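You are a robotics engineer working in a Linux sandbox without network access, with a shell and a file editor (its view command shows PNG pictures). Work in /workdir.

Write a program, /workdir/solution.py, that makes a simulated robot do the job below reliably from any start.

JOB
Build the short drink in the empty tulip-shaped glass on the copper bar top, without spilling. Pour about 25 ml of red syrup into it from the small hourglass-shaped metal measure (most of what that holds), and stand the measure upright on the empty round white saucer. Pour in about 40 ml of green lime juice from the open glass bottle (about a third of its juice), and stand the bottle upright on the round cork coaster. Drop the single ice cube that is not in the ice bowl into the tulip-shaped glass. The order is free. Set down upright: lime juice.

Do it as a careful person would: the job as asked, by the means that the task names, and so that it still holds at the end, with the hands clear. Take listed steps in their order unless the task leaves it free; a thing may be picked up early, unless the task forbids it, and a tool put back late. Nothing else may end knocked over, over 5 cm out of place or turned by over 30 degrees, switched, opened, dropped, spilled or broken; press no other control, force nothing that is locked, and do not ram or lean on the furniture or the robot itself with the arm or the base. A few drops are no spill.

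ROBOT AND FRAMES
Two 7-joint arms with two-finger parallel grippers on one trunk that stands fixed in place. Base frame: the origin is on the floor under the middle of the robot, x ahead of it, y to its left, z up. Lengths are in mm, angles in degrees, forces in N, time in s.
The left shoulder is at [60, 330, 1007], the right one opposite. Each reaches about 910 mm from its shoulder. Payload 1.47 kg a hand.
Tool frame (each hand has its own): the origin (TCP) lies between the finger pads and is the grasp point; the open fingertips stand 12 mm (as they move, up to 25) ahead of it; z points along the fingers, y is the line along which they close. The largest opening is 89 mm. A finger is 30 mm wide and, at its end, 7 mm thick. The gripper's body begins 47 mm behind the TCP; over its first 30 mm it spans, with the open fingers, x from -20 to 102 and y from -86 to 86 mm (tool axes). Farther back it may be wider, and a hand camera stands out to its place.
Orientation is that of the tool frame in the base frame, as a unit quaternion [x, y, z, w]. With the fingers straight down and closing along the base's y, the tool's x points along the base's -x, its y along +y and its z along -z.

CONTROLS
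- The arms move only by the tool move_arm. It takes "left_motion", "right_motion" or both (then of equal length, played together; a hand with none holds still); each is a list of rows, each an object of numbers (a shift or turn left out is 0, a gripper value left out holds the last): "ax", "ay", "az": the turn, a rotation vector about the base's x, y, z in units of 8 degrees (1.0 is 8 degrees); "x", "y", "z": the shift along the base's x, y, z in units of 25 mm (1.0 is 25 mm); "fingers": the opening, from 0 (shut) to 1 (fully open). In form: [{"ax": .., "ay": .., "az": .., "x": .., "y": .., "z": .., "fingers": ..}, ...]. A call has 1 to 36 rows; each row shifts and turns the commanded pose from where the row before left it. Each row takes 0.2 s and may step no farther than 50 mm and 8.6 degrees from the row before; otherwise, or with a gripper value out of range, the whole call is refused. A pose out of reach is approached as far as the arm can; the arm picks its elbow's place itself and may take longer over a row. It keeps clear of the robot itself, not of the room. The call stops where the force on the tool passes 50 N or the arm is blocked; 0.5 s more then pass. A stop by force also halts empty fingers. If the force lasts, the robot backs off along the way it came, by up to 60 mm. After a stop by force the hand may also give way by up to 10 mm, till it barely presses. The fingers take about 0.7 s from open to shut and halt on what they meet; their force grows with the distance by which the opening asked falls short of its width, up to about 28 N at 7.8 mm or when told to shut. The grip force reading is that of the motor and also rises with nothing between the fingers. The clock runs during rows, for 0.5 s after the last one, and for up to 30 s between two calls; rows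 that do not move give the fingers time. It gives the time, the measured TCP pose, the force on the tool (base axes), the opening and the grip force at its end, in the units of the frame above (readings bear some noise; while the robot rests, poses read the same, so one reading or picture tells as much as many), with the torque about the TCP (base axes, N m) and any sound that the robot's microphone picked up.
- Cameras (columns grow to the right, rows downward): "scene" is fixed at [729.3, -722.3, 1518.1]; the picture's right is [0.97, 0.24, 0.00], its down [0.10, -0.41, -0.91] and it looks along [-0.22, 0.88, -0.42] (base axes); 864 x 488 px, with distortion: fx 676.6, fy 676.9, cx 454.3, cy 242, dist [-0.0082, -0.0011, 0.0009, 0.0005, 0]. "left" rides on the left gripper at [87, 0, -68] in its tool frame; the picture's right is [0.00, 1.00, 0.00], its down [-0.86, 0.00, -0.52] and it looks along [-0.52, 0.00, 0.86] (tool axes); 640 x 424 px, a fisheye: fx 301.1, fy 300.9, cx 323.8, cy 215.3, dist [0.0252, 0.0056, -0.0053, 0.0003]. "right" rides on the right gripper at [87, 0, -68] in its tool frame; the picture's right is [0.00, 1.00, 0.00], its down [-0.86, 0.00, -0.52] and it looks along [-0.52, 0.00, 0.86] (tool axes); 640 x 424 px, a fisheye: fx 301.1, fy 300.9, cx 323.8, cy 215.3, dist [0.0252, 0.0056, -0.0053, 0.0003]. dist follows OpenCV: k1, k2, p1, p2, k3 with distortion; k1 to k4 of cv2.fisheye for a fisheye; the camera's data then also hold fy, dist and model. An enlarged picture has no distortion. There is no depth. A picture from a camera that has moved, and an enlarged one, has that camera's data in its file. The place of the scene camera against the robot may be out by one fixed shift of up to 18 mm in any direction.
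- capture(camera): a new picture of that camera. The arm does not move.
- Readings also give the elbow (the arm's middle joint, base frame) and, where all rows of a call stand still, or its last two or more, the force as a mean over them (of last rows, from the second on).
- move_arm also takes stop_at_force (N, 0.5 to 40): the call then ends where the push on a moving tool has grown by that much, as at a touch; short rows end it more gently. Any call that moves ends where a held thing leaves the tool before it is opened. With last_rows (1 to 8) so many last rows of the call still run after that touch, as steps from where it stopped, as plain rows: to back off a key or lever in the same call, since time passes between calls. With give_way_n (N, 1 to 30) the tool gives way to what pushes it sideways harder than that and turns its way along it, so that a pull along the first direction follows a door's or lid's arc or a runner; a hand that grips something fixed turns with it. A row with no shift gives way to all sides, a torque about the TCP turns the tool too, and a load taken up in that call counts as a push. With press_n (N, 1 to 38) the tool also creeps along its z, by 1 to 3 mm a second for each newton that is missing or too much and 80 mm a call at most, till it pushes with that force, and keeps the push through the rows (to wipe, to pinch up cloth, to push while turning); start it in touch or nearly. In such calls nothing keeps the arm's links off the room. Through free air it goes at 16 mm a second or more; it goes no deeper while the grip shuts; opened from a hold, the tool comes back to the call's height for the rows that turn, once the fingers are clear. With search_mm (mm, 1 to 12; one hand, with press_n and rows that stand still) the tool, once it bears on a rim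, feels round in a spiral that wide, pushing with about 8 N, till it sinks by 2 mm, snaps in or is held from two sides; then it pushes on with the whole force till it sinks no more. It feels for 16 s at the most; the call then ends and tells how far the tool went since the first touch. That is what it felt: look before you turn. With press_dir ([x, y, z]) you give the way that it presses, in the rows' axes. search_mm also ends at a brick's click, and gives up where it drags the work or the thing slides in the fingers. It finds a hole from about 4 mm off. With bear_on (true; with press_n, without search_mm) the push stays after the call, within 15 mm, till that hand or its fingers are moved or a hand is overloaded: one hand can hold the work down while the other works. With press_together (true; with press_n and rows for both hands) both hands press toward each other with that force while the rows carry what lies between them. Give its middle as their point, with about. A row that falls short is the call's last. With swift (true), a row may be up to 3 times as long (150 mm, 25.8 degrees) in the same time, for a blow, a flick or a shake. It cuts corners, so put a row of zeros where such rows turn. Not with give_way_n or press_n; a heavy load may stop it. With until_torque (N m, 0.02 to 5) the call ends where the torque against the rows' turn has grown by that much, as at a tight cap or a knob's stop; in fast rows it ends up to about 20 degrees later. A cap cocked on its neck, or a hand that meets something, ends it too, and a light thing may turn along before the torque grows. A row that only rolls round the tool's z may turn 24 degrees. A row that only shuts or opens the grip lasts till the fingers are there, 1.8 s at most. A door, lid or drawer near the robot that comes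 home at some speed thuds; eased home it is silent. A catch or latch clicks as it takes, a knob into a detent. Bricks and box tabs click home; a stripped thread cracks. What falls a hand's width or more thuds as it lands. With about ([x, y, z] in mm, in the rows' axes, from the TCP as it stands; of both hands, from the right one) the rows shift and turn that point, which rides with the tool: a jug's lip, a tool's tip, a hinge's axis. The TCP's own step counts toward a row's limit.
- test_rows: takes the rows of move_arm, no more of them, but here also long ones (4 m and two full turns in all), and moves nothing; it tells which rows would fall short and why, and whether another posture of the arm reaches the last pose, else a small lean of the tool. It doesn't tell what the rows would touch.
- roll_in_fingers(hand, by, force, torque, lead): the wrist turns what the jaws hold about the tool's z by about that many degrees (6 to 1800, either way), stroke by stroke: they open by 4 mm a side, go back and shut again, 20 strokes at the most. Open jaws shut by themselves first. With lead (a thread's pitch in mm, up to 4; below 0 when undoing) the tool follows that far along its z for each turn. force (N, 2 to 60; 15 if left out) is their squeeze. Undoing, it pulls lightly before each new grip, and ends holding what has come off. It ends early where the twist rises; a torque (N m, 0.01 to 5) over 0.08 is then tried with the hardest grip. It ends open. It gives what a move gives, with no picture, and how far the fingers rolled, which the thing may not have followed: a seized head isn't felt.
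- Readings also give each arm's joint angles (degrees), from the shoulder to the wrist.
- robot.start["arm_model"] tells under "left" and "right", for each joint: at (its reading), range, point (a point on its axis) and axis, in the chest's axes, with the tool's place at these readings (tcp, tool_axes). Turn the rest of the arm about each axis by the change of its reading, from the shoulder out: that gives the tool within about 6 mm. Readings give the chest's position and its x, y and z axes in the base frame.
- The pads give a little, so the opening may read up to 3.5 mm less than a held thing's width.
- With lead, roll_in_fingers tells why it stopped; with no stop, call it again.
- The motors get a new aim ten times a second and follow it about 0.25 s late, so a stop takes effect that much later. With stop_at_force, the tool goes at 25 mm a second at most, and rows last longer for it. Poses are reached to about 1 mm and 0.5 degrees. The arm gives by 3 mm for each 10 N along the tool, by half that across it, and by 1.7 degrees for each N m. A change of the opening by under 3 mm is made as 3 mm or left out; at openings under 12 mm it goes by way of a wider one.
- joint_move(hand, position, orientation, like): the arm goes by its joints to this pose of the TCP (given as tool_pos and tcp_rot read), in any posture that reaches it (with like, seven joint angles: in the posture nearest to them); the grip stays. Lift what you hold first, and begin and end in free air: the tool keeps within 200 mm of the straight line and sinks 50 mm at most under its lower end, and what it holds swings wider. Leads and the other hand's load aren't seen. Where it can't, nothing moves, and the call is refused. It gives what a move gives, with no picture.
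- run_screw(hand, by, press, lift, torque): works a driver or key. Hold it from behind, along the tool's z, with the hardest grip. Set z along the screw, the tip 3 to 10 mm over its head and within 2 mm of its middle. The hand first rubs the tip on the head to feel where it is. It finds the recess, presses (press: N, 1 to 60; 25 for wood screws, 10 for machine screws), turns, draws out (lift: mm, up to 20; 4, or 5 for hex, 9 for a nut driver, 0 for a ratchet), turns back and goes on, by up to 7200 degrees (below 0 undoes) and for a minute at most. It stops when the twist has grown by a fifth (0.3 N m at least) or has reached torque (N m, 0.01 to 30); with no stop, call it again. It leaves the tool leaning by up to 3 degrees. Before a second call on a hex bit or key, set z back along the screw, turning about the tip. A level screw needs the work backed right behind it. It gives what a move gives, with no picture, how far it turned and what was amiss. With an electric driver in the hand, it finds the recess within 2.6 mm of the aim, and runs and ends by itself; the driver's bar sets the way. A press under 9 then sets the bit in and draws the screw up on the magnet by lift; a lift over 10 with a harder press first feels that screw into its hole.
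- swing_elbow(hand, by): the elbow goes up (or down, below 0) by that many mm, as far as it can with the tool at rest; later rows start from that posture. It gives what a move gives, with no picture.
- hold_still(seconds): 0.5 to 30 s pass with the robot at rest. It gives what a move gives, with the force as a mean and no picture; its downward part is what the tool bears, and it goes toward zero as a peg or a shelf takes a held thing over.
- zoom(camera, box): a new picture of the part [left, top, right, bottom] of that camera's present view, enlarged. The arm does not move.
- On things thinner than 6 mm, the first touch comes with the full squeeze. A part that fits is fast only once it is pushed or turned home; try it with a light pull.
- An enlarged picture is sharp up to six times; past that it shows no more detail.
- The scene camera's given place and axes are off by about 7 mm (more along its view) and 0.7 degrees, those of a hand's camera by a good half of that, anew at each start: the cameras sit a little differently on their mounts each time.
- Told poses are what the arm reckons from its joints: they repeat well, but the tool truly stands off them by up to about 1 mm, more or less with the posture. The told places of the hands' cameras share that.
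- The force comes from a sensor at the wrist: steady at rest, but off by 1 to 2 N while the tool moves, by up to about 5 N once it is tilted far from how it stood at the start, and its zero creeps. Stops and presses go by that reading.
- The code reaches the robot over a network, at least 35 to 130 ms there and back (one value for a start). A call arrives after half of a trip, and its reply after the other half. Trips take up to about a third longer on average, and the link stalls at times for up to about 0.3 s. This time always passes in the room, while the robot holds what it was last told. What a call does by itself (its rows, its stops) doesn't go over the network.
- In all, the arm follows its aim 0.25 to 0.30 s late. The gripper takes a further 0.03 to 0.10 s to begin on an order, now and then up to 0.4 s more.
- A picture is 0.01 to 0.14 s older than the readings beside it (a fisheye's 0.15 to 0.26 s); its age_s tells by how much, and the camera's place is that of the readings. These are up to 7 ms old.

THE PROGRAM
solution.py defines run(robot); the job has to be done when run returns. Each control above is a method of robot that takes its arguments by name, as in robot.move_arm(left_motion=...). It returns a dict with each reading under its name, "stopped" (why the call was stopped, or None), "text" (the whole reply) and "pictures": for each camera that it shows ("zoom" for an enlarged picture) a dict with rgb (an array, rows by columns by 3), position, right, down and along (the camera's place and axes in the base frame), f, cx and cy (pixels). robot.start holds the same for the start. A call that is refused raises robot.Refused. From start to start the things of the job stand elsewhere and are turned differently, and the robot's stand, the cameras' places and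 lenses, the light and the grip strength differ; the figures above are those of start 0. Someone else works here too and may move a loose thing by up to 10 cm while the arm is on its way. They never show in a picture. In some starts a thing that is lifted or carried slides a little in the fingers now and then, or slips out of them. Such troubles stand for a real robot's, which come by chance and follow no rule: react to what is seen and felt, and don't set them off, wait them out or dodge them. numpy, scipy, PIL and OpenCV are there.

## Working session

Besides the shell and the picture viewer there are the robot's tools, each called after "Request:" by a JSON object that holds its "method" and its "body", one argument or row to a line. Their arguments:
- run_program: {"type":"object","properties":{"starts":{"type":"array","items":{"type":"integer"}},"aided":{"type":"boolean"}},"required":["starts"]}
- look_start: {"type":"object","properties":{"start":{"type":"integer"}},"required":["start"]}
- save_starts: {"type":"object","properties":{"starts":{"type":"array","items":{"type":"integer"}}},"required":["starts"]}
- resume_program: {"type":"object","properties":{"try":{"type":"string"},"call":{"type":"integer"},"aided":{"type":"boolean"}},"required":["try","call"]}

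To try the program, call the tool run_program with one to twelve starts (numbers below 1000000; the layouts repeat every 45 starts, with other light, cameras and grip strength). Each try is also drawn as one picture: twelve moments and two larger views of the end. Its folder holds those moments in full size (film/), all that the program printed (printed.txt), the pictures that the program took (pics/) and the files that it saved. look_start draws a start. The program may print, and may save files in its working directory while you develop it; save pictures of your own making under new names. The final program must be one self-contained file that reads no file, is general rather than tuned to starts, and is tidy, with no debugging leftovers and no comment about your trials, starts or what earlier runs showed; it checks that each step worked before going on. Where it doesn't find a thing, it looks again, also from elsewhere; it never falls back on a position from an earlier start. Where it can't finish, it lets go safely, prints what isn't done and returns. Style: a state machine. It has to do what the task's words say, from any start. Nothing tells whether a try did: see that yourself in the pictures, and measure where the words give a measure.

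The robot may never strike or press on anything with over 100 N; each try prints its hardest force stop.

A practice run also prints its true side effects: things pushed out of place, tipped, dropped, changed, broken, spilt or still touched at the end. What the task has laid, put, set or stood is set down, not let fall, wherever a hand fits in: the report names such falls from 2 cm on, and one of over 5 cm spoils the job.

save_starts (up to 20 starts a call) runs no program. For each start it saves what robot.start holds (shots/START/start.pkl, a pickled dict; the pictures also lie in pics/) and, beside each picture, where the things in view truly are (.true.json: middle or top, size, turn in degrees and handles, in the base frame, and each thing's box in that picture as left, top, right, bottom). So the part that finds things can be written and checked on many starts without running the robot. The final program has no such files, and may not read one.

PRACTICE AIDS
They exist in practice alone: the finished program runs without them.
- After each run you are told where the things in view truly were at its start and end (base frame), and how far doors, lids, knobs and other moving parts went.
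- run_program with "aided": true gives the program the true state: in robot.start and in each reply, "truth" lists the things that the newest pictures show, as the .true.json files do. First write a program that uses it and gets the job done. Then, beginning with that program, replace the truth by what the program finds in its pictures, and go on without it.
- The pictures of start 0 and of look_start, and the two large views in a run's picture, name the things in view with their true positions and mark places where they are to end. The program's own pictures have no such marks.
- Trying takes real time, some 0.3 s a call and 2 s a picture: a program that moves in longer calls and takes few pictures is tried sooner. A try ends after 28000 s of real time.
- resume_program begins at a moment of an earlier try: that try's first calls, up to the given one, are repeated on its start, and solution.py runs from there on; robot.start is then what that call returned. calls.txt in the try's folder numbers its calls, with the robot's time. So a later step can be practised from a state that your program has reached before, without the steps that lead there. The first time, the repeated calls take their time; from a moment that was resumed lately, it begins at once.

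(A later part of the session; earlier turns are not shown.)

```bash
cd /workdir; cat parts/d_plan.py
```

```text
# ---------------------------------------------------------------- planning

LIP_SHORT = 10.0        # the lip stays this far short of the middle of the glass
LIP_GAP = 9.0           # room kept between the rim of the glass and what is above it
HOVER = 25.0            # height over the support at which carrying starts and ends
MOVE_COST, POUR_COST = 8.0, 2.0
SHARES = np.linspace(0, 1, 9)[:, None, None]


class Batch(dict):
    """Candidate plans: equally long arrays by name, with the posture "q" and the "cost" so far."""

    def __len__(self):
        return len(self["cost"])

    @classmethod
    def join(cls, batches):
        batches = [batch for batch in batches if len(batch)]
        if not batches:
            return cls(cost=np.zeros(0))
        return cls({name: np.concatenate([batch[name] for batch in batches]) for name in batches[0]})

    def take(self, index):
        return Batch({name: values[index] for name, values in self.items()})

    def best(self, count=1):
        return self.take(np.argsort(self["cost"])[:count])

    def draw(self, count, rng):
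        """So many candidates drawn from these, the cheap ones more often."""
        weights = np.exp((self["cost"].min() - self["cost"]) / 1.5)
        return self.take(rng.choice(len(self), count, p=weights / weights.sum()))


def pose_path(keys, counts):
    """Tool paths through key poses (place, orientation), with so many steps from each to the next."""
    places, rots = [], []
    for (p0, r0), (p1, r1), count in zip(keys, keys[1:], counts):
        s = np.linspace(0, 1, count + 1)[1:, None]
        places.append(p0[:, None] + s * (p1 - p0)[:, None])
        rots.append(turn(s * turn_between(r0, r1)[:, None]) @ r0[:, None])
    return np.concatenate(places, 1), np.concatenate(rots, 1)


def upright_pose(plans, foot, yaw):
    """The tool pose that has the held vessel upright with its foot there."""
    rot = tool_axes(yaw, plans["pitch"])
    return foot - apply(rot, plans["foot"]), rot


def held_points(plans, points):
    """Points of the held vessel, in the tool frame."""
    return plans["foot"][:, None] + points @ tool_axes(0.0, plans["pitch"])


def carry_keys(plans, name):
    """Key poses of a carry: the start, over the start, half way, over the end, the end."""
    feet, yaws = np.moveaxis(plans[name + "_feet"], 1, 0), plans[name + "_yaws"].T
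    return [upright_pose(plans, foot, yaw) for foot, yaw in zip(feet, yaws)]


def pour_poses(plans, vessel, glass, tilts):
    """Tool poses that tip the vessel about its lip, which stays as low over the glass as it can."""
    shape = SHAPES[vessel]
    upright = tool_axes(plans["pour_yaw"], plans["pitch"])
    toward = heading(plans["pour_yaw"] + plans["pour_side"])
    lip = plans["foot"] + apply(np.swapaxes(upright, 1, 2), shape.height * UP + shape.rim * toward)
    (hand, radii), skin = hand_balls(plans["width"]), held_points(plans, shape.skin(14.0, 8))
    points = np.concatenate([hand, skin], 1) - lip[:, None]
    radii = np.r_[radii, np.zeros(skin.shape[1])] + LIP_GAP
    grid = np.arange(0.0, 106.0, 7.0)

    def tipped(angles):
        return turn(np.asarray(angles)[:, None] * np.cross(UP, toward)[:, None]) @ upright[:, None]

    spots = points[:, None] @ np.swapaxes(tipped(grid), 2, 3) - LIP_SHORT * toward[:, None, None]
    beside = np.maximum(np.hypot(spots[..., 0], spots[..., 1]) - SHAPES["glass"].rim, 0)
    over = np.where(beside < radii, np.sqrt(np.maximum(radii ** 2 - beside ** 2, 0)) - spots[..., 2], 0).max(-1)
    over = np.maximum(over, -spots[..., hand.shape[1]:, 2].min(-1) - 30.0)
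    over = np.maximum.accumulate(over[:, ::-1], 1)[:, ::-1]
    weights = np.array([np.interp(tilts, grid, row) for row in np.eye(len(grid))])
    lips = glass + SHAPES["glass"].height * UP - LIP_SHORT * toward[:, None] + (over @ weights)[..., None] * UP
    rots = tipped(tilts)
    return lips - apply(rots, lip[:, None]), rots


class Planner:
    """Tries many ways to do a step with one arm and keeps those that get through."""

    def __init__(self, arm, room, effort=1.0, hint=None):
        self.arm, self.rng, self.room, self.effort, self.hint = arm, arm.rng, room, effort, hint

    def count(self, usual):
        return int(usual * self.effort)

    def choose(self, plans, name, drawn, scatter=0.0):
        """Records drawn choices; a third of the candidates stay near the choice of an earlier plan."""
        if self.hint is not None and name in self.hint:
            near = len(drawn) // 3
            noise = self.rng.normal(0, 1, drawn[:near].shape).T * np.linspace(0, 1, near)
            drawn[:near] = self.hint[name][0] + noise.T * scatter
        plans[name] = drawn
        return drawn

    def postures(self, plans, place, rot, room, q=None):
        """Gives each candidate a free posture for its tool pose, near q if given; drops those without one."""
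        near = np.linalg.norm(place - 247.0 * rot[:, :, 2] - self.arm.shoulder, axis=1) < 730.0
        plans = plans.take(near)
        if not len(plans):
            return plans
        seeds = None if q is None else np.tile(q, (len(plans), 1))
        plans["q"], found = self.arm.solve(place[near], rot[near], seeds)
        plans = plans.take(found)
        return plans.take(room.spare(self.arm, plans["q"], plans["opening"]) > 0)

    def trace(self, q, places, rots, opening, room, load):
        """The postures at the ends of tool paths, and the cost of each path: infinite if it is barred."""
        alive, q = np.arange(len(q)), q.copy()
        spare, strain = np.full(len(q), np.inf), np.zeros(len(q))
        for i in range(0, places.shape[1], 3):
            if not len(alive):
                break
            postures, effort = self.arm.follow(q[alive], places[alive, i:i + 3], rots[alive, i:i + 3])
            free = room.spare(self.arm, postures, opening[alive, None], None if load is None else load[alive, None])
            q[alive], strain[alive] = postures[:, -1], np.maximum(strain[alive], effort)
            spare[alive] = np.minimum(spare[alive], free.min(1))
            alive = alive[(spare[alive] > 0) & (strain[alive] < 1)]
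        cost = np.full(len(q), np.inf)
        cost[alive] = 3.0 * np.exp(-spare[alive] / 10.0) + 2.0 * strain[alive] ** 2
        return q, cost

    def along(self, plans, places, rots, opening, room, load=None, keep=None):
        """Moves the candidates along their tool paths; drops those that do not get through.

        With `keep`, so many of the best are tried again with the elbow a little off to either side.
        """
        q, cost = self.trace(plans["q"], places, rots, opening, room, load)
        kept = np.argsort(plans["cost"] + cost)[:np.isfinite(cost).sum()][:keep]
        if keep and len(kept):
            for by in (-3.0, 3.0):
                twin, again = self.trace(self.arm.swung(plans["q"][kept], by), places[kept], rots[kept], opening[kept],
                                         room, None if load is None else load[kept])
                drift = np.linalg.norm(twin - q[kept], axis=1)
                cost[kept] += np.where(np.isfinite(again), 3.0 * np.clip(drift - 0.1, 0, 0.6), 2.5)
        return Batch(plans, q=q, cost=plans["cost"] + cost).take(kept)

    def hand_gaps(self, plans, name, opening, yaw, way):
        """The least room that the hand leaves a thing, whose foot is at the origin, along straight ways."""
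        place, rot = upright_pose(plans, np.zeros(3), yaw)
        hand, radii = hand_balls(opening)
        spots = place[:, None] + hand @ np.swapaxes(rot, 1, 2) + way[..., None, :]
        return (SHAPES[name].distance(np.zeros(3), spots, hollow=name == "glass") - radii).min((0, 2)) - 3.0

    def grasps(self, name, for_task):
        """Ways to take hold of a thing and to lift it."""
        return Batch.join([self.grasps_with(name, grip) for grip in TASKS[name].grips if grip.suits or not for_task])

    def grasps_with(self, name, grip):
        count, foot, room = self.count(4000), self.room.things[name], self.room.without(name)
        lowest, pitch, ahead, opening, slope = (self.rng.uniform(*span, count) for span in
                                                (grip.lowest, grip.pitch, grip.ahead, grip.opening, (0, 90)))
        up = tool_axes(0.0, pitch)[:, 2]
        height = lowest + np.minimum(15.0 / (up[:, 0] + 1e-6), (fingertip(grip.width) - ahead) / (1e-6 - up[:, 2]))
        yaw = bearing(foot - self.arm.shoulder) + self.rng.uniform(-1, 1, count) * (105.0 + 0.8 * pitch)
        if name == "cube":
            yaw = self.room.cube_yaw + 90.0 * np.round((yaw - self.room.cube_yaw) / 90.0)
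            slope = np.maximum(slope, 50.0)
        plans = Batch(cost=(ahead - grip.ahead[0]) / 12.0 + (0.0 if grip.suits else 1.0), pitch=pitch, opening=opening,
                      width=np.full(count, grip.width), foot=ahead[:, None] * UP - height[:, None] * up, grasp_yaw=yaw,
                      way_in=-(70.0 + 0.3 * slope)[:, None] * heading(yaw, slope))
        gap = self.hand_gaps(plans, name, opening, yaw, SHARES * plans["way_in"])
        plans["cost"] += 1.5 * np.exp(-gap / 3.0)
        plans = plans.take(gap > 0)
        plans = self.postures(plans, *upright_pose(plans, foot, plans["grasp_yaw"]), room)
        if not len(plans):
            return plans
        plans["grasp_q"] = plans["q"]
        place, rot = upright_pose(plans, foot, plans["grasp_yaw"])
        path = pose_path([(place, rot), (place + plans["way_in"], rot)], [6])
        plans = self.along(plans, *path, plans["opening"], room, keep=600)
        plans["ready_q"], plans["q"] = plans["q"], plans["grasp_q"]
        return self.lifts(plans, name)

    def approaches(self, plans, name, q):
        """Checks a planned grasp, and the lift after it, from the posture that the arm really has."""
        place, rot = upright_pose(plans, self.room.things[name], plans["grasp_yaw"])
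        path = pose_path([(place + plans["way_in"], rot), (place, rot)], [6])
        plans = Batch(plans, q=np.tile(q, (len(plans), 1)), cost=np.zeros(len(plans)))
        return self.lifts(self.along(plans, *path, plans["opening"], self.room.without(name)), name)

    def lifts(self, plans, name):
        plans["at"], plans["yaw"] = np.tile(self.room.things[name] + HOVER * UP, (len(plans), 1)), plans["grasp_yaw"]
        place, rot = upright_pose(plans, plans["at"], plans["yaw"])
        return self.along(plans, place[:, None], rot[:, None], plans["width"], self.room.without(name))

    def carry(self, plans, step, name, end, end_yaw):
        """Adds a way to carry the thing upright: up, across and down to the foot place `end`."""
        count, start, start_yaw = len(plans), plans["at"], plans["yaw"]
        level = self.choose(plans, step + "_level", self.rng.choice([0.0, 135.0, 195.0, 230.0], count), 15.0)
        pulls = self.choose(plans, step + "_pulls", self.rng.choice([0.0, 0.0, 0.0, 30.0, 70.0, 140.0], (count, 2)), 10.0)
        veers = self.choose(plans, step + "_veers", self.rng.normal(0, 25, (count, 2)), 8.0)
        ends = np.stack([start, end], 1)
        vias = ends + pulls[..., None] * heading(bearing(self.arm.shoulder - ends) + veers)
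        vias[..., 2] = np.maximum(level + TABLE, ends[..., 2].max(1))[:, None]
        plans[step + "_feet"] = np.stack([start, vias[:, 0], vias.mean(1), vias[:, 1], end], 1)
        plans[step + "_yaws"] = start_yaw[:, None] + (end_yaw - start_yaw)[:, None] * [0.0, 0.0, 0.5, 1.0, 1.0]
        plans["at"], plans["yaw"] = end, end_yaw
        plans["cost"] += np.abs(pulls).sum(1) / 500.0 + np.abs(end_yaw - start_yaw) / 200.0 + level / 1000.0
        load = held_points(plans, SHAPES[name].skin(30.0, 8))
        return self.along(plans, *pose_path(carry_keys(plans, step), [6, 9, 9, 6]), plans["width"],
                          self.room.without(name), load, keep=100)

    def pours(self, plans, name):
        """Adds ways to bring the held vessel to the glass, tip it and right it again."""
        if not len(plans):
            return plans
        count, glass = self.count(700), self.room.things["glass"]
        plans = plans.draw(count, self.rng)
        yaw = self.choose(plans, "pour_yaw", bearing(glass - self.arm.shoulder) + self.rng.uniform(-80, 80, count), 8.0)
        plans["pour_yaw"] = plans["yaw"] + wrap(yaw - plans["yaw"])
        self.choose(plans, "pour_side", self.rng.choice([-90.0, 90.0], count))
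        place, rot = pour_poses(plans, name, glass, [0.0])
        plans = self.carry(plans, "pour", name, place[:, 0] + apply(rot[:, 0], plans["foot"]), plans["pour_yaw"])
        return self.tips(plans, name)

    def tips(self, plans, name):
        if not len(plans):
            return plans
        plans["pour_q"] = plans["q"]
        path = pour_poses(plans, name, self.room.things["glass"], np.linspace(0, TASKS[name].most_tilt, 13)[1:])
        load = held_points(plans, SHAPES[name].skin(30.0, 8))
        plans = self.along(plans, *path, plans["width"], self.room.without(name, "glass"), load, keep=100)
        plans["q"] = plans["pour_q"]
        return plans

    def set_downs(self, plans, name, spot=None):
        """Adds ways to carry the thing to its stand, or else to a spot, and to draw the hand back there."""
        if not len(plans):
            return plans
        count, task = self.count(1500), TASKS[name]
        plans = plans.draw(count, self.rng)
        middle = self.room.things[task.stand] if spot is None else spot
        outward = bearing(middle - self.arm.shoulder)
        swing = self.rng.uniform(-1, 1, count) * self.rng.choice([12.0, 40.0, 110.0], count)
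        yaw = plans["yaw"] + wrap(self.choose(plans, "stand_yaw", outward + swing, 6.0) - plans["yaw"])
        slope = np.clip(self.choose(plans, "out_slope", self.rng.uniform(0, 90, count), 8.0), 0, 90)
        short = self.choose(plans, "short", self.rng.choice([0.0, task.stand_slack], count)) * (spot is None)
        height = self.rng.uniform(*task.stand_heights, count) * (spot is None)
        plans["stand_yaw"], plans["stand_at"] = yaw, middle - short[:, None] * heading(outward) + height[:, None] * UP
        if name == "cube" and spot is None:
            plans["way_out"], plans["release"] = np.tile(60.0 * UP, (count, 1)), plans["width"] + 8.0
            gap = self.hand_gaps(plans, task.stand, plans["release"], yaw, height[:, None] * UP + SHARES * plans["way_out"])
            plans["cost"] += (height - task.stand_heights[0]) / 8.0
        else:
            plans["way_out"], plans["release"] = -(70.0 + 0.3 * slope)[:, None] * heading(yaw, slope), plans["opening"]
            gap = self.hand_gaps(plans, name, plans["release"], yaw, SHARES * plans["way_out"])
        plans["cost"] += short / 5.0 + 1.5 * np.exp(-gap / 3.0)
        place, rot = upright_pose(plans, plans["stand_at"], yaw)
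        room = self.room.without(name, task.stand) if spot is None else self.room.without(name)
        hand, radii = hand_balls(plans["release"])
        fits = (room.distance(place[:, None] + hand @ np.swapaxes(rot, 1, 2)) - radii).min(1) > 4.0
        near = np.linalg.norm(place - 247.0 * rot[:, :, 2] - self.arm.shoulder, axis=1) < 724.0
        plans = plans.take((gap > 0) & fits & near)
        if not len(plans):
            return plans
        over = plans["stand_at"].copy()
        over[:, 2] = np.maximum(over[:, 2] + HOVER, middle[2] + SHAPES[task.stand].height * (spot is None) + 16.0)
        plans = self.carry(plans, "stand", name, over, plans["stand_yaw"])
        if not len(plans):
            return plans
        place, rot = upright_pose(plans, plans["stand_at"], plans["stand_yaw"])
        path = pose_path([(place + HOVER * UP, rot), (place, rot), (place + plans["way_out"], rot)], [2, 4])
        return self.along(plans, *path, plans["release"], room, keep=40)


def parking_spots(room, count):
    """Free spots on the bar top, well apart, where a thing can be stood for a while."""
    places = np.array(list(room.things.values()))
    low, high = places.min(0), places.max(0)
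    grid = on_table(np.stack(np.meshgrid(np.arange(low[0], min(high[0], 790.0), 10.0),
                                         np.arange(low[1] - 40.0, high[1] + 40.0, 10.0)), -1).reshape(-1, 2))
    fixed = room.without(*TASKS)
    free = np.min([fixed.distance(grid + height * UP) for height in (4.0, 18.0, 80.0)], 0)
    merit = np.minimum(fixed.distance(grid + 70.0 * UP), 105.0) - np.abs(grid[:, 0] - 560.0) / 10.0
    merit[free < 55.0] = -np.inf
    spots = []
    while len(spots) < count and np.isfinite(merit.max()):
        spots.append(grid[np.argmax(merit)])
        merit[np.linalg.norm(grid - spots[-1], axis=1) < 90.0] = -np.inf
    return spots


@dataclass
class Move:
    """One hold of a thing: taken up, perhaps poured from, and let go at its stand or at a spot."""
    name: str
    pours: bool
    spot: np.ndarray = None
    hand: str = None
    plan: Batch = None


def plan_moves(arms, room, parked, to_pour, to_stand, effort=1.0, budget=70):
    """The cheapest series of moves that does what is left (lazy best-first search); None if there is none."""
    spots, known, order = parking_spots(room, 6), {}, itertools.count()

    def work_out(move, places):
        options = []
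        for hand in HANDS:
            planner = Planner(arms[hand], replace(room, things=places, other=parked[OTHER[hand]]), effort)
            key = (hand, move.name, move.pours, *(tuple(foot) for foot in places.values()))
            if key not in known:
                known[key] = planner.grasps(move.name, move.pours)
                known[key] = planner.pours(known[key], move.name) if move.pours else known[key]
            plans = planner.set_downs(known[key], move.name, move.spot)
            if len(plans):
                options.append((plans["cost"].min(), hand, plans.best()))
        cost, move.hand, move.plan = min(options, default=(None, None, None))
        return cost

    def estimate(paid, pours, stands):
        return paid + 1.5 * (MOVE_COST * len(stands) + POUR_COST * len(pours))

    queue = [(0.0, next(order), 0.0, [], room.things, set(to_pour), set(to_stand))]
    while queue and budget > 0:
        _, _, paid, moves, places, pours, stands = heapq.heappop(queue)
        if moves and moves[-1].plan is None:
            move, budget = moves[-1], budget - 1
            cost = work_out(move, places)
            if cost is not None:
                places = {**places, move.name: move.plan["stand_at"][0]}
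                pours = pours - {move.name} if move.pours else pours
                stands = stands - {move.name} if move.spot is None else stands
                paid += cost + MOVE_COST - 4.0
                heapq.heappush(queue, (estimate(paid, pours, stands), next(order), paid, moves, places, pours, stands))
            continue
        if not stands:
            return moves
        for name in (name for name in TASKS if name in stands):
            held = sum(move.name == name for move in moves)
            others = [foot for other, foot in places.items() if other != name]
            free = [spot for spot in spots if held < 2 and np.linalg.norm(spot - others, axis=1).min() > 110.0]
            options = [(0.0, Move(name, name in pours))]
            for rank, spot in enumerate(free):
                options += [(MOVE_COST + rank + (not pour), Move(name, pour, spot)) for pour in {False, name in pours}]
            for extra, move in options:
                heapq.heappush(queue, (estimate(paid, pours, stands) + extra, next(order), paid,
                                       moves + [move], places, pours, stands))
    return None
```

```bash
cd /workdir; cat parts/e_rig.py dev/x_common.py dev/x_shoot.py dev/x_pour.py
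```

```text
# ---------------------------------------------------------------- moving the robot

CAMERA_AT = np.array([87.0, 0.0, -68.0])
CAMERA_DIP = 31.0       # the hand camera looks this much below the fingers
CAMERA_AXES = np.array([[0.0, 1.0, 0.0], [-0.857, 0.0, -0.515], [-0.515, 0.0, 0.857]])    # right, down, along


@dataclass(frozen=True)
class Pace:
    """Limits of a move; a degree of turn counts for `lever` mm."""
    speed: float
    acceleration: float
    lever: float


BRISK, CAREFUL, BRIMFUL = Pace(200.0, 600.0, 6.0), Pace(70.0, 250.0, 4.0), Pace(130.0, 200.0, 5.0)


def joint_route(arm, room, start, goal, opening):
    """Postures that lead from start to goal by free, straight joint moves; None if none are found."""
    ends = room.spare(arm, np.array([start, goal]), opening)
    least = min(ends.min() - 1.0, 0.0)

    def price(a, b, steps=24):
        a, b = np.broadcast_arrays(a, b)
        spare = room.spare(arm, a[:, None] + np.linspace(0, 1, steps)[:, None] * (b - a)[:, None], opening)
        length = np.linalg.norm((b - a) * [1.5, 1.5, 1.0, 1.0, 0.5, 0.6, 0.3], axis=1)
        return np.where(spare.min(1) > least, length * (1 + 6.0 * np.exp(-spare / 15.0).mean(1)) + 0.1, np.inf)

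    for spread in (0.3, 0.5, 0.8):
        share = arm.rng.choice([0.0, 0.25, 0.5, 0.75, 1.0], (500, 1))
        vias = start + share * (goal - start) + arm.rng.normal(0, spread, (500, 7)) * arm.rng.uniform(0.2, 1, (500, 1))
        vias = np.clip(vias, arm.low + 0.15, arm.high - 0.15)
        vias = np.r_[[start, goal], vias[room.spare(arm, vias, opening) > 20.0][:200]]
        out, home = price(start, vias), price(vias, goal)
        out[0] = home[1] = 0.0
        apart = np.linalg.norm(vias[:, None] - vias, axis=-1)
        first, last = np.unravel_index(np.argsort((out[:, None] + apart + home).ravel())[:300], apart.shape)
        total = out[first] + np.where(first == last, 0.0, price(vias[first], vias[last])) + home[last]
        for i in np.argsort(total)[:10]:
            route = np.array([start, vias[first[i]], vias[last[i]], goal])
            if np.isfinite(total[i]) and np.isfinite(price(route[:-1], route[1:], 160)).all():
                return route
    return None


class Rig:
    """The robot with its latest readings, and moves that are smooth and checked."""

    ROW_TIME, MOST_ROWS = 0.2, 36

    def __init__(self, robot):
        self.robot, self.state, self.rng = robot, dict(robot.start), np.random.default_rng(0)
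        chest = np.array(robot.start["chest position"])
        self.arms = {hand: Arm(robot.start["arm_model"][hand], chest, self.rng) for hand in HANDS}

    def call(self, control, **arguments):
        try:
            reply = getattr(self.robot, control)(**arguments)
        except self.robot.Refused as refusal:
            raise Trouble(f"{control} was refused: {refusal}")
        self.state.update(reply)
        return reply

    def pose(self, hand):
        return np.array(self.state[f"{hand}_tool_pos"]), Rotation.from_quat(self.state[f"{hand}_tcp_rot"]).as_matrix()

    def joints(self, hand):
        return np.radians(self.state[f"{hand}_joint angles"])

    def opening(self, hand):
        return self.state[f"{hand}_grip_width"]

    def outline(self, hand):
        return self.arms[hand].outline(self.joints(hand))

    def weight(self, hand, seconds=2.0):
        """The downward force on the tool, with the sensor's offset."""
        return -self.call("hold_still", seconds=seconds)[f"{hand}_mean force"][2]

    def play(self, hand, places, rots, **options):
        """One row to each of these tool poses; tells why the call stopped, if it did."""
        place, rot = self.pose(hand)
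        shifts = np.diff(np.r_[[place], places], axis=0) / 25.0
        turns = turn_between(np.r_[[rot], rots[:-1]], rots) / 8.0
        rows = [dict(zip(("x", "y", "z", "ax", "ay", "az"), row)) for row in np.c_[shifts, turns].tolist()]
        return self.call("move_arm", **{f"{hand}_motion": rows}, **options)["stopped"]

    def glide(self, hand, places, rots, pace):
        """Moves through these tool poses, easing in at the start and out at the end."""
        place, rot = self.pose(hand)
        places, rots = np.r_[[place], places], np.r_[[rot], rots]
        shifts, turns = np.diff(places, axis=0), turn_between(rots[:-1], rots[1:])
        marks = np.r_[0, np.cumsum(np.sqrt((shifts ** 2 + (pace.lever * turns) ** 2).sum(1)) + 1e-6)]
        parts = int(marks[-1] * 1.5 / pace.speed / (self.ROW_TIME * self.MOST_ROWS)) + 1
        length = marks[-1] / parts
        seconds = max(1.5 * length / pace.speed, np.sqrt(6.0 * length / pace.acceleration))
        s = np.linspace(0, 1, int(np.clip(np.ceil(seconds / self.ROW_TIME), 1, self.MOST_ROWS)) + 1)[1:]
        for part in range(parts):
            at = np.interp((part + s * s * (3 - 2 * s)) * length, marks, np.arange(len(marks)))
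            leg = np.minimum(at.astype(int), len(shifts) - 1)
            share = (at - leg)[:, None]
            path = places[leg] + share * shifts[leg], turn(share * turns[leg]) @ rots[leg]
            stopped = self.play(hand, *path)
            place, rot = self.pose(hand)
            if stopped or np.linalg.norm(place - path[0][-1]) > 5.0 or np.linalg.norm(turn_between(rot, path[1][-1])) > 3.0:
                raise Trouble(f"the {hand} arm did not get through: {stopped or 'out of reach'}")

    def shift(self, hand, by, pace):
        place, rot = self.pose(hand)
        self.glide(hand, [place + by], [rot], pace)

    def fingers(self, hand, *openings):
        """Takes the fingers through these openings, one to a row."""
        rows = [{"fingers": float(np.clip(opening / MAX_OPENING, 0, 1))} for opening in openings]
        self.call("move_arm", **{f"{hand}_motion": rows})

    def travel(self, hand, goal, room):
        """Takes the empty hand to a posture, by short joint moves along a free route."""
        arm = self.arms[hand]
        for _ in range(3):
            route = joint_route(arm, room, self.joints(hand), goal, self.opening(hand))
            if route is None:
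                break
            stops = [a + share * (b - a) for a, b in zip(route, route[1:])
                     for share in np.linspace(0, 1, int(np.ceil(np.abs((b - a) / self.JOINT_STEP).max())) + 1)[1:]]
            if all(self.joint_step(hand, q) < 45.0 for q in stops):
                return
        raise Trouble(f"no free way for the {hand} arm")

    JOINT_STEP = np.radians([30.0, 30.0, 30.0, 30.0, 40.0, 40.0, 60.0])

    def joint_step(self, hand, q):
        """One joint move; tells how far the arm ends from the posture that was asked for."""
        arm = self.arms[hand]
        points, _, place, rot = arm.forward(q)
        stopped = self.call("joint_move", hand=hand, position=place.tolist(), like=np.degrees(q).tolist(),
                            orientation=Rotation.from_matrix(rot).as_quat().tolist())["stopped"]
        if stopped:
            raise Trouble(f"the {hand} arm was stopped: {stopped}")
        reached = self.joints(hand)
        return max(np.linalg.norm(arm.forward(reached)[0] - points, axis=1).max(), 60.0 * np.abs(reached - q).max())


def camera_postures(arm, room, q, eyes, gaze_yaw, gaze_pitch, roll, cost):
    """Free postures, the best first, that put the hand's camera at one of these places and directions."""
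    rot = turn(roll[:, None] * heading(gaze_yaw, gaze_pitch)) @ tool_axes(gaze_yaw, gaze_pitch - CAMERA_DIP)
    place = eyes - rot @ CAMERA_AT
    plans, planner = Batch(cost=cost, eye=eyes, opening=np.full(len(cost), MAX_OPENING)), Planner(arm, room)
    plans = Batch.join([planner.postures(plans, place, rot, room, near) for near in (None, q)])
    if len(plans):
        play = np.minimum(plans["q"] - arm.low, arm.high - plans["q"]).min(1)
        plans["cost"] = (plans["cost"] + np.linalg.norm(plans["q"] - q, axis=1) + np.exp((0.2 - play) / 0.15)
                         + 3.0 * np.exp(-room.spare(arm, plans["q"], MAX_OPENING) / 20.0))
    return plans.best(5)
import pickle, time
NAMES = {'glass':'tulip glass','measure':'spirit measure','bottle':'lime juice bottle','cube':'ice cube','coaster':'coaster','saucer':'saucer'}
LOG = open('log.txt', 'w'); T0 = time.time()
np.set_printoptions(precision=1, suppress=True, linewidth=200)
def log(*a):
    print('%5.0f' % (time.time()-T0), *a, file=LOG, flush=True)
TRUTH = {}; HELD = []
def note_truth(r):
    for t in r.get('truth', []):
        key = t['name'] if t['name'] in NAMES.values() else (t['name'], round(t['centre'][0], -1), round(t['centre'][1], -1))
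        if key in NAMES.values() and key in TRUTH and np.linalg.norm(np.subtract(t['centre'], TRUTH[key]['centre'])) > 1.5 and key not in HELD: log('   MOVED', NCALL, key, TRUTH[key]['centre'], t['centre'])
        TRUTH[key] = t
_call = Rig.call
NCALL = [0]
def call(self, control, **k):
    r = _call(self, control, **k); note_truth(r); NCALL[0] += 1
    extra = [x for x in r['text'].split('\n') if x and not x.startswith(('right_', 'chest', 'left_', 'clock', 'left joints allow', 'right joints allow')) and control not in ('capture', 'zoom')]
    if extra or r.get('stopped'): log('   #', NCALL[0], control, r.get('stopped'), extra)
    return r
Rig.call = call
def true_room():
    things = {k: np.r_[TRUTH[v]['centre'][:2], TRUTH[v]['foot_top_z'][0]] for k, v in NAMES.items()}
    H = np.zeros((len(Room.GRID[0]), len(Room.GRID[1])))
    for k, t in TRUTH.items():
        if isinstance(k, tuple) and t['foot_top_z'][1] > TABLE:
            c = t['centre']; r = max(t['size'][:2])/2
            H = np.maximum(H, (t['foot_top_z'][1]-TABLE)*(np.hypot(Room.GRID[0][:, None]-c[0], Room.GRID[1]-c[1]) < r+3))
    return Room(Room.field_of(H), things, TRUTH['ice cube']['yaw'])
def survey(rig, xs=(330, 490, 660), ys=(140, 420)):
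    H = np.zeros((len(Room.GRID[0]), len(Room.GRID[1]))); H[Room.GRID[0] > TABLE_FRONT] = 260
    field = Room.field_of(H); views = []
    def go(hand, eye, pitch, yaw=None):
        arm = rig.arms[hand]; n = 200; rng = rig.rng
        room = Room(field, {}, other=rig.outline(OTHER[hand]))
        off = rng.normal(0, 1, (n, 6))*rng.uniform(0, 1, (n, 1))
        y0 = bearing(eye-arm.shoulder)*0.5 if yaw is None else yaw
        p = camera_postures(arm, room, rig.joints(hand), eye+off[:, :3]*[25, 25, 15], y0+off[:, 3]*20, pitch+off[:, 4]*6, off[:, 5]*8, 0.3*(off**2).sum(1))
        if not len(p): log('no posture', hand, eye); return False
        t = time.time(); rig.travel(hand, p['q'][0], room)
        if 0: log('view', hand, eye, p['eye'][0], np.degrees(p['q'][0]), 'got', np.degrees(rig.joints(hand)), 'c%.1f' % p['cost'][0], '%.0fs' % (time.time()-t), NCALL)
        return True
    def snap(hand):
        pic = rig.call('capture', camera=hand)['pictures'][hand]
        views.append(dict(pic, hand=hand, pose=rig.pose(hand), joints={h: rig.joints(h) for h in HANDS}))
    for hand in HANDS:
        views.append(dict(rig.robot.start['pictures'][hand], hand=hand, pose=rig.pose(hand), joints={h: rig.joints(h) for h in HANDS}))
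    order = sorted(HANDS, key=lambda h: abs(rig.pose(h)[0][1]))
    for hand in order[::-1]:
        s = 1 if hand == 'left' else -1
        if go(hand, np.array([xs[0], s*(ys[1]+60), 1380.]), 72): snap(hand)
    for hand in HANDS:
        s = 1 if hand == 'left' else -1
        for x, y in [(x, ys[0]) for x in xs]+[(x, ys[1]) for x in xs[:0:-1]]:
            if go(hand, np.array([x, s*y, 1370.]), np.interp(x, [330, 660], [72, 98])): snap(hand)
        if go(hand, np.array([330, s*520, 1480.]), 66, -s*35): snap(hand)
    return views
_js = Rig.joint_step
def joint_step(self, hand, q):
    ok = _js(self, hand, q); arm = self.arms[hand]
    d = np.linalg.norm(arm.forward(self.joints(hand))[0]-arm.forward(q)[0], axis=1).max()
    if ok > 15: log('   step', NCALL, hand, np.degrees(q), 'got', np.degrees(self.joints(hand)), 'off %.0f %.0f' % (d, ok))
    return ok
Rig.joint_step = joint_step
_jr = joint_route
def joint_route(arm, room, start, goal, opening):
    r = _jr(arm, room, start, goal, opening)
    if r is None: log('   no route', np.degrees(start), np.degrees(goal), room.spare(arm, np.array([start, goal]), opening))
    return r
def zoom_at(rig, cam, point, half):
    pic = rig.robot.start['pictures'][cam]
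    if cam == 'scene':
        X = np.array([pic['right'], pic['down'], pic['along']]) @ (point-pic['position'])
        u, v = pic['f']*X[:2]/X[2]+[pic['cx'], pic['cy']]
    else:
        p, R = rig.pose(cam); X = CAMERA_AXES @ (R.T @ (point-p)-CAMERA_AT)
        r = np.hypot(*X[:2]); u, v = pic['f']*np.arctan2(r, X[2])*X[:2]/r+[pic['cx'], pic['cy']]
    r = half*pic['f']/np.linalg.norm(X); h, w = pic['rgb'].shape[:2]
    try: return rig.call('zoom', camera=cam, box=np.clip([u-r, v-r, u+r, v+r], 0, [w, h, w, h]).tolist())['pictures']['zoom']
    except Trouble as e: log(e)

def tr(name):
    t = TRUTH[NAMES[name]]; return name, t['centre'], 'tilt', t['tilt']

SHOTS = []
def shoot(rig, tag, hand, pic=None, **k):
    pic = rig.call('capture', camera=hand)['pictures'][hand] if pic is None else pic
    SHOTS.append(dict(pic, tag=tag, hand=hand, pose=rig.pose(hand) if hand in HANDS else None, joints={h: rig.joints(h) for h in HANDS}, openings={h: rig.opening(h) for h in HANDS}, truth={k: TRUTH.get(v) for k, v in NAMES.items()}, **k))

def in_hand(rig, hand, plan, v):
    p, R = rig.pose(hand); t = TRUTH[NAMES[v]]
    return R.T@(t['centre']-p)-held_points(plan, SHAPES[v].height/2*UP[None])[0, 0], 'tilt', t['tilt'], 'open', rig.opening(hand)

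def run(robot):
    try: run2(robot)
    finally: pickle.dump(SHOTS, open('shots.pkl', 'wb'))

def run2(robot):
    rig = Rig(robot); note_truth(robot.start)
    views = survey(rig); pickle.dump((views, TRUTH), open('survey.pkl', 'wb'))
    room = true_room(); log(room.things)
    parked = {h: rig.outline(h) for h in HANDS}; park_q = {h: rig.joints(h) for h in HANDS}
    moves = plan_moves(rig.arms, room, parked, ['measure', 'bottle'], TASKS)
    for m in moves:
        hand, plan, v = m.hand, m.plan, m.name; other = OTHER[hand]; arm = rig.arms[hand]
        room = replace(room, other=rig.outline(other))
        log('MOVE', v, hand, m.pours, m.spot, {k: np.round(plan[k][0], 1).tolist() for k in ('cost', 'pitch', 'opening', 'foot', 'grasp_yaw', 'way_in', 'pour_yaw', 'pour_side', 'stand_yaw', 'stand_at') if k in plan})
        rig.fingers(hand, plan['opening'][0], plan['opening'][0])
        rig.travel(hand, plan['ready_q'][0], room)
        log('again', [round(rig.joint_step(hand, plan['ready_q'][0]+rig.rng.normal(0, 0.002, 7))) for _ in range(3)])
        shoot(rig, 'ready '+v, hand); shoot(rig, 'ready '+v, other)
        room = replace(true_room(), field=room.field, other=room.other)
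        planner = Planner(arm, room, 0.3, plan)
        plan = planner.approaches(plan, v, rig.joints(hand)); log('approach cost', plan['cost'])
        foot = room.things[v]; place, rot = upright_pose(plan, foot, plan['grasp_yaw'])
        rig.glide(hand, place+plan['way_in']*0.5, rot, CAREFUL); shoot(rig, 'half '+v, hand)
        rig.glide(hand, place, rot, CAREFUL); shoot(rig, 'at '+v, hand)
        log('at grasp', NCALL, rig.pose(hand)[0]-place[0], np.degrees(rig.joints(hand)-planner.hint['grasp_q'][0]), tr(v))
        w0 = rig.weight(hand); HELD[:] = [NAMES[v]]
        w = plan['width'][0]
        rig.fingers(hand, *np.arange(min(w+9, plan['opening'][0]), w-9, -3.2), 0, 0)
        shoot(rig, 'closed '+v, hand); log('closed', NCALL, rig.state[hand+'_gripper_force'], rig.state[hand+'_wrist_force'], in_hand(rig, hand, plan, v))
        rig.shift(hand, HOVER*UP, BRIMFUL)
        w1 = rig.weight(hand); shoot(rig, 'lifted '+v, hand); log('lifted', NCALL, 'weight %.3f' % (w1-w0), in_hand(rig, hand, plan, v))
        def carry(name):
            keys = carry_keys(plan, name)
            for ks in (keys[1:2], keys[2:4], keys[4:]):
                rig.glide(hand, np.concatenate([k[0] for k in ks]), np.concatenate([k[1] for k in ks]), BRIMFUL)
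                shoot(rig, 'carry '+v, hand); log('  carried', NCALL, in_hand(rig, hand, plan, v))
        def now(): return Batch(plan, q=rig.joints(hand)[None], cost=np.zeros(1), at=at[None], yaw=yaw)
        at, yaw = foot+HOVER*UP, plan['grasp_yaw']
        if m.pours:
            glass = room.things['glass']
            plan = planner.set_downs(planner.pours(now(), v), v, m.spot).best(); log('replanned', plan['cost'])
            carry('pour'); at, yaw = plan['pour_feet'][0, -1], plan['pour_yaw']
            log('at pour', NCALL, np.degrees(rig.joints(hand)-plan['pour_q'][0]))
            shoot(rig, 'prepour '+v, other); shoot(rig, 'prepour zoom '+v, other, zoom_at(rig, other, glass+70*UP, 120))
            tilts = [0, 10, 20, 30, 40, 50, 55, 60] if v == 'measure' else [0, 60, 70, 74, 76, 77, 78, 79, 80, 81, 82, 83, 84, 85, 86]
            t0 = 0; wref = None
            for t in tilts:
                places, rots = pour_poses(plan, v, glass, np.linspace(t0, t, 12)[1:]); t0 = t
                rig.glide(hand, places[0], rots[0], Pace(50., 200., 4.) if t > 60 or v == 'measure' else BRIMFUL)
                f0 = -rig.state[hand+'_wrist_force'][2]
                shoot(rig, 'tilt '+v, 'scene', zoom_at(rig, 'scene', glass+80*UP, 100), tilt=t)
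                w = rig.weight(hand, 1.0); wref = w if wref is None else wref; w2 = rig.weight(hand, 1.0); w3 = rig.weight(hand, 1.0)
                shoot(rig, 'tilt '+v, hand, tilt=t)
                log('tilt', t, NCALL, 'w %.3f %.3f %.3f %.3f' % (f0-wref, w-wref, w2-wref, w3-wref), 'holds %.1f' % SHAPES[v].holds(t), in_hand(rig, hand, plan, v))
                if t == 70: w70 = w3
                if v == 'bottle' and t > 70 and w70-w3 > 0.38: break
            places, rots = pour_poses(plan, v, glass, np.linspace(t0, 0, 12)[1:]); rig.glide(hand, places[0], rots[0], BRIMFUL)
            log('back', 'w %.3f' % (rig.weight(hand)-wref))
            shoot(rig, 'after '+v, 'scene', zoom_at(rig, 'scene', glass+55*UP, 70)); shoot(rig, 'after '+v, hand)
            planner.hint = plan
        plan = planner.set_downs(now(), v, m.spot).best(); log('replanned', plan['cost'])
        carry('stand')
        place, rot = upright_pose(plan, plan['stand_at'], plan['stand_yaw'])
        if v == 'cube': rig.glide(hand, place, rot, CAREFUL); shoot(rig, 'drop', hand); shoot(rig, 'drop', 'scene', zoom_at(rig, 'scene', room.things['glass']+80*UP, 100))
        else:
            rig.glide(hand, place+6*UP, rot, CAREFUL)
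            st = rig.play(hand, place+np.arange(5, -7, -1.)[:, None]*UP, np.tile(rot, (12, 1, 1)), stop_at_force=3.0)
            log('down', NCALL, st, rig.pose(hand)[0]-place, rig.state[hand+'_wrist_force'])
        w = rig.opening(hand)
        rig.fingers(hand, w+3, w+7, plan['release'][0], plan['release'][0]); shoot(rig, 'released '+v, hand)
        rig.shift(hand, plan['way_out'][0], CAREFUL); shoot(rig, 'left '+v, hand)
        log('left', NCALL, tr(v), plan['stand_at']); HELD[:] = []
        room.things[v] = plan['stand_at'][0]
        rig.travel(hand, park_q[hand], room); rig.fingers(hand, 89, 89); shoot(rig, 'parked '+v, hand)
    shoot(rig, 'end', 'scene', zoom_at(rig, 'scene', room.things['glass']+55*UP, 70))
```

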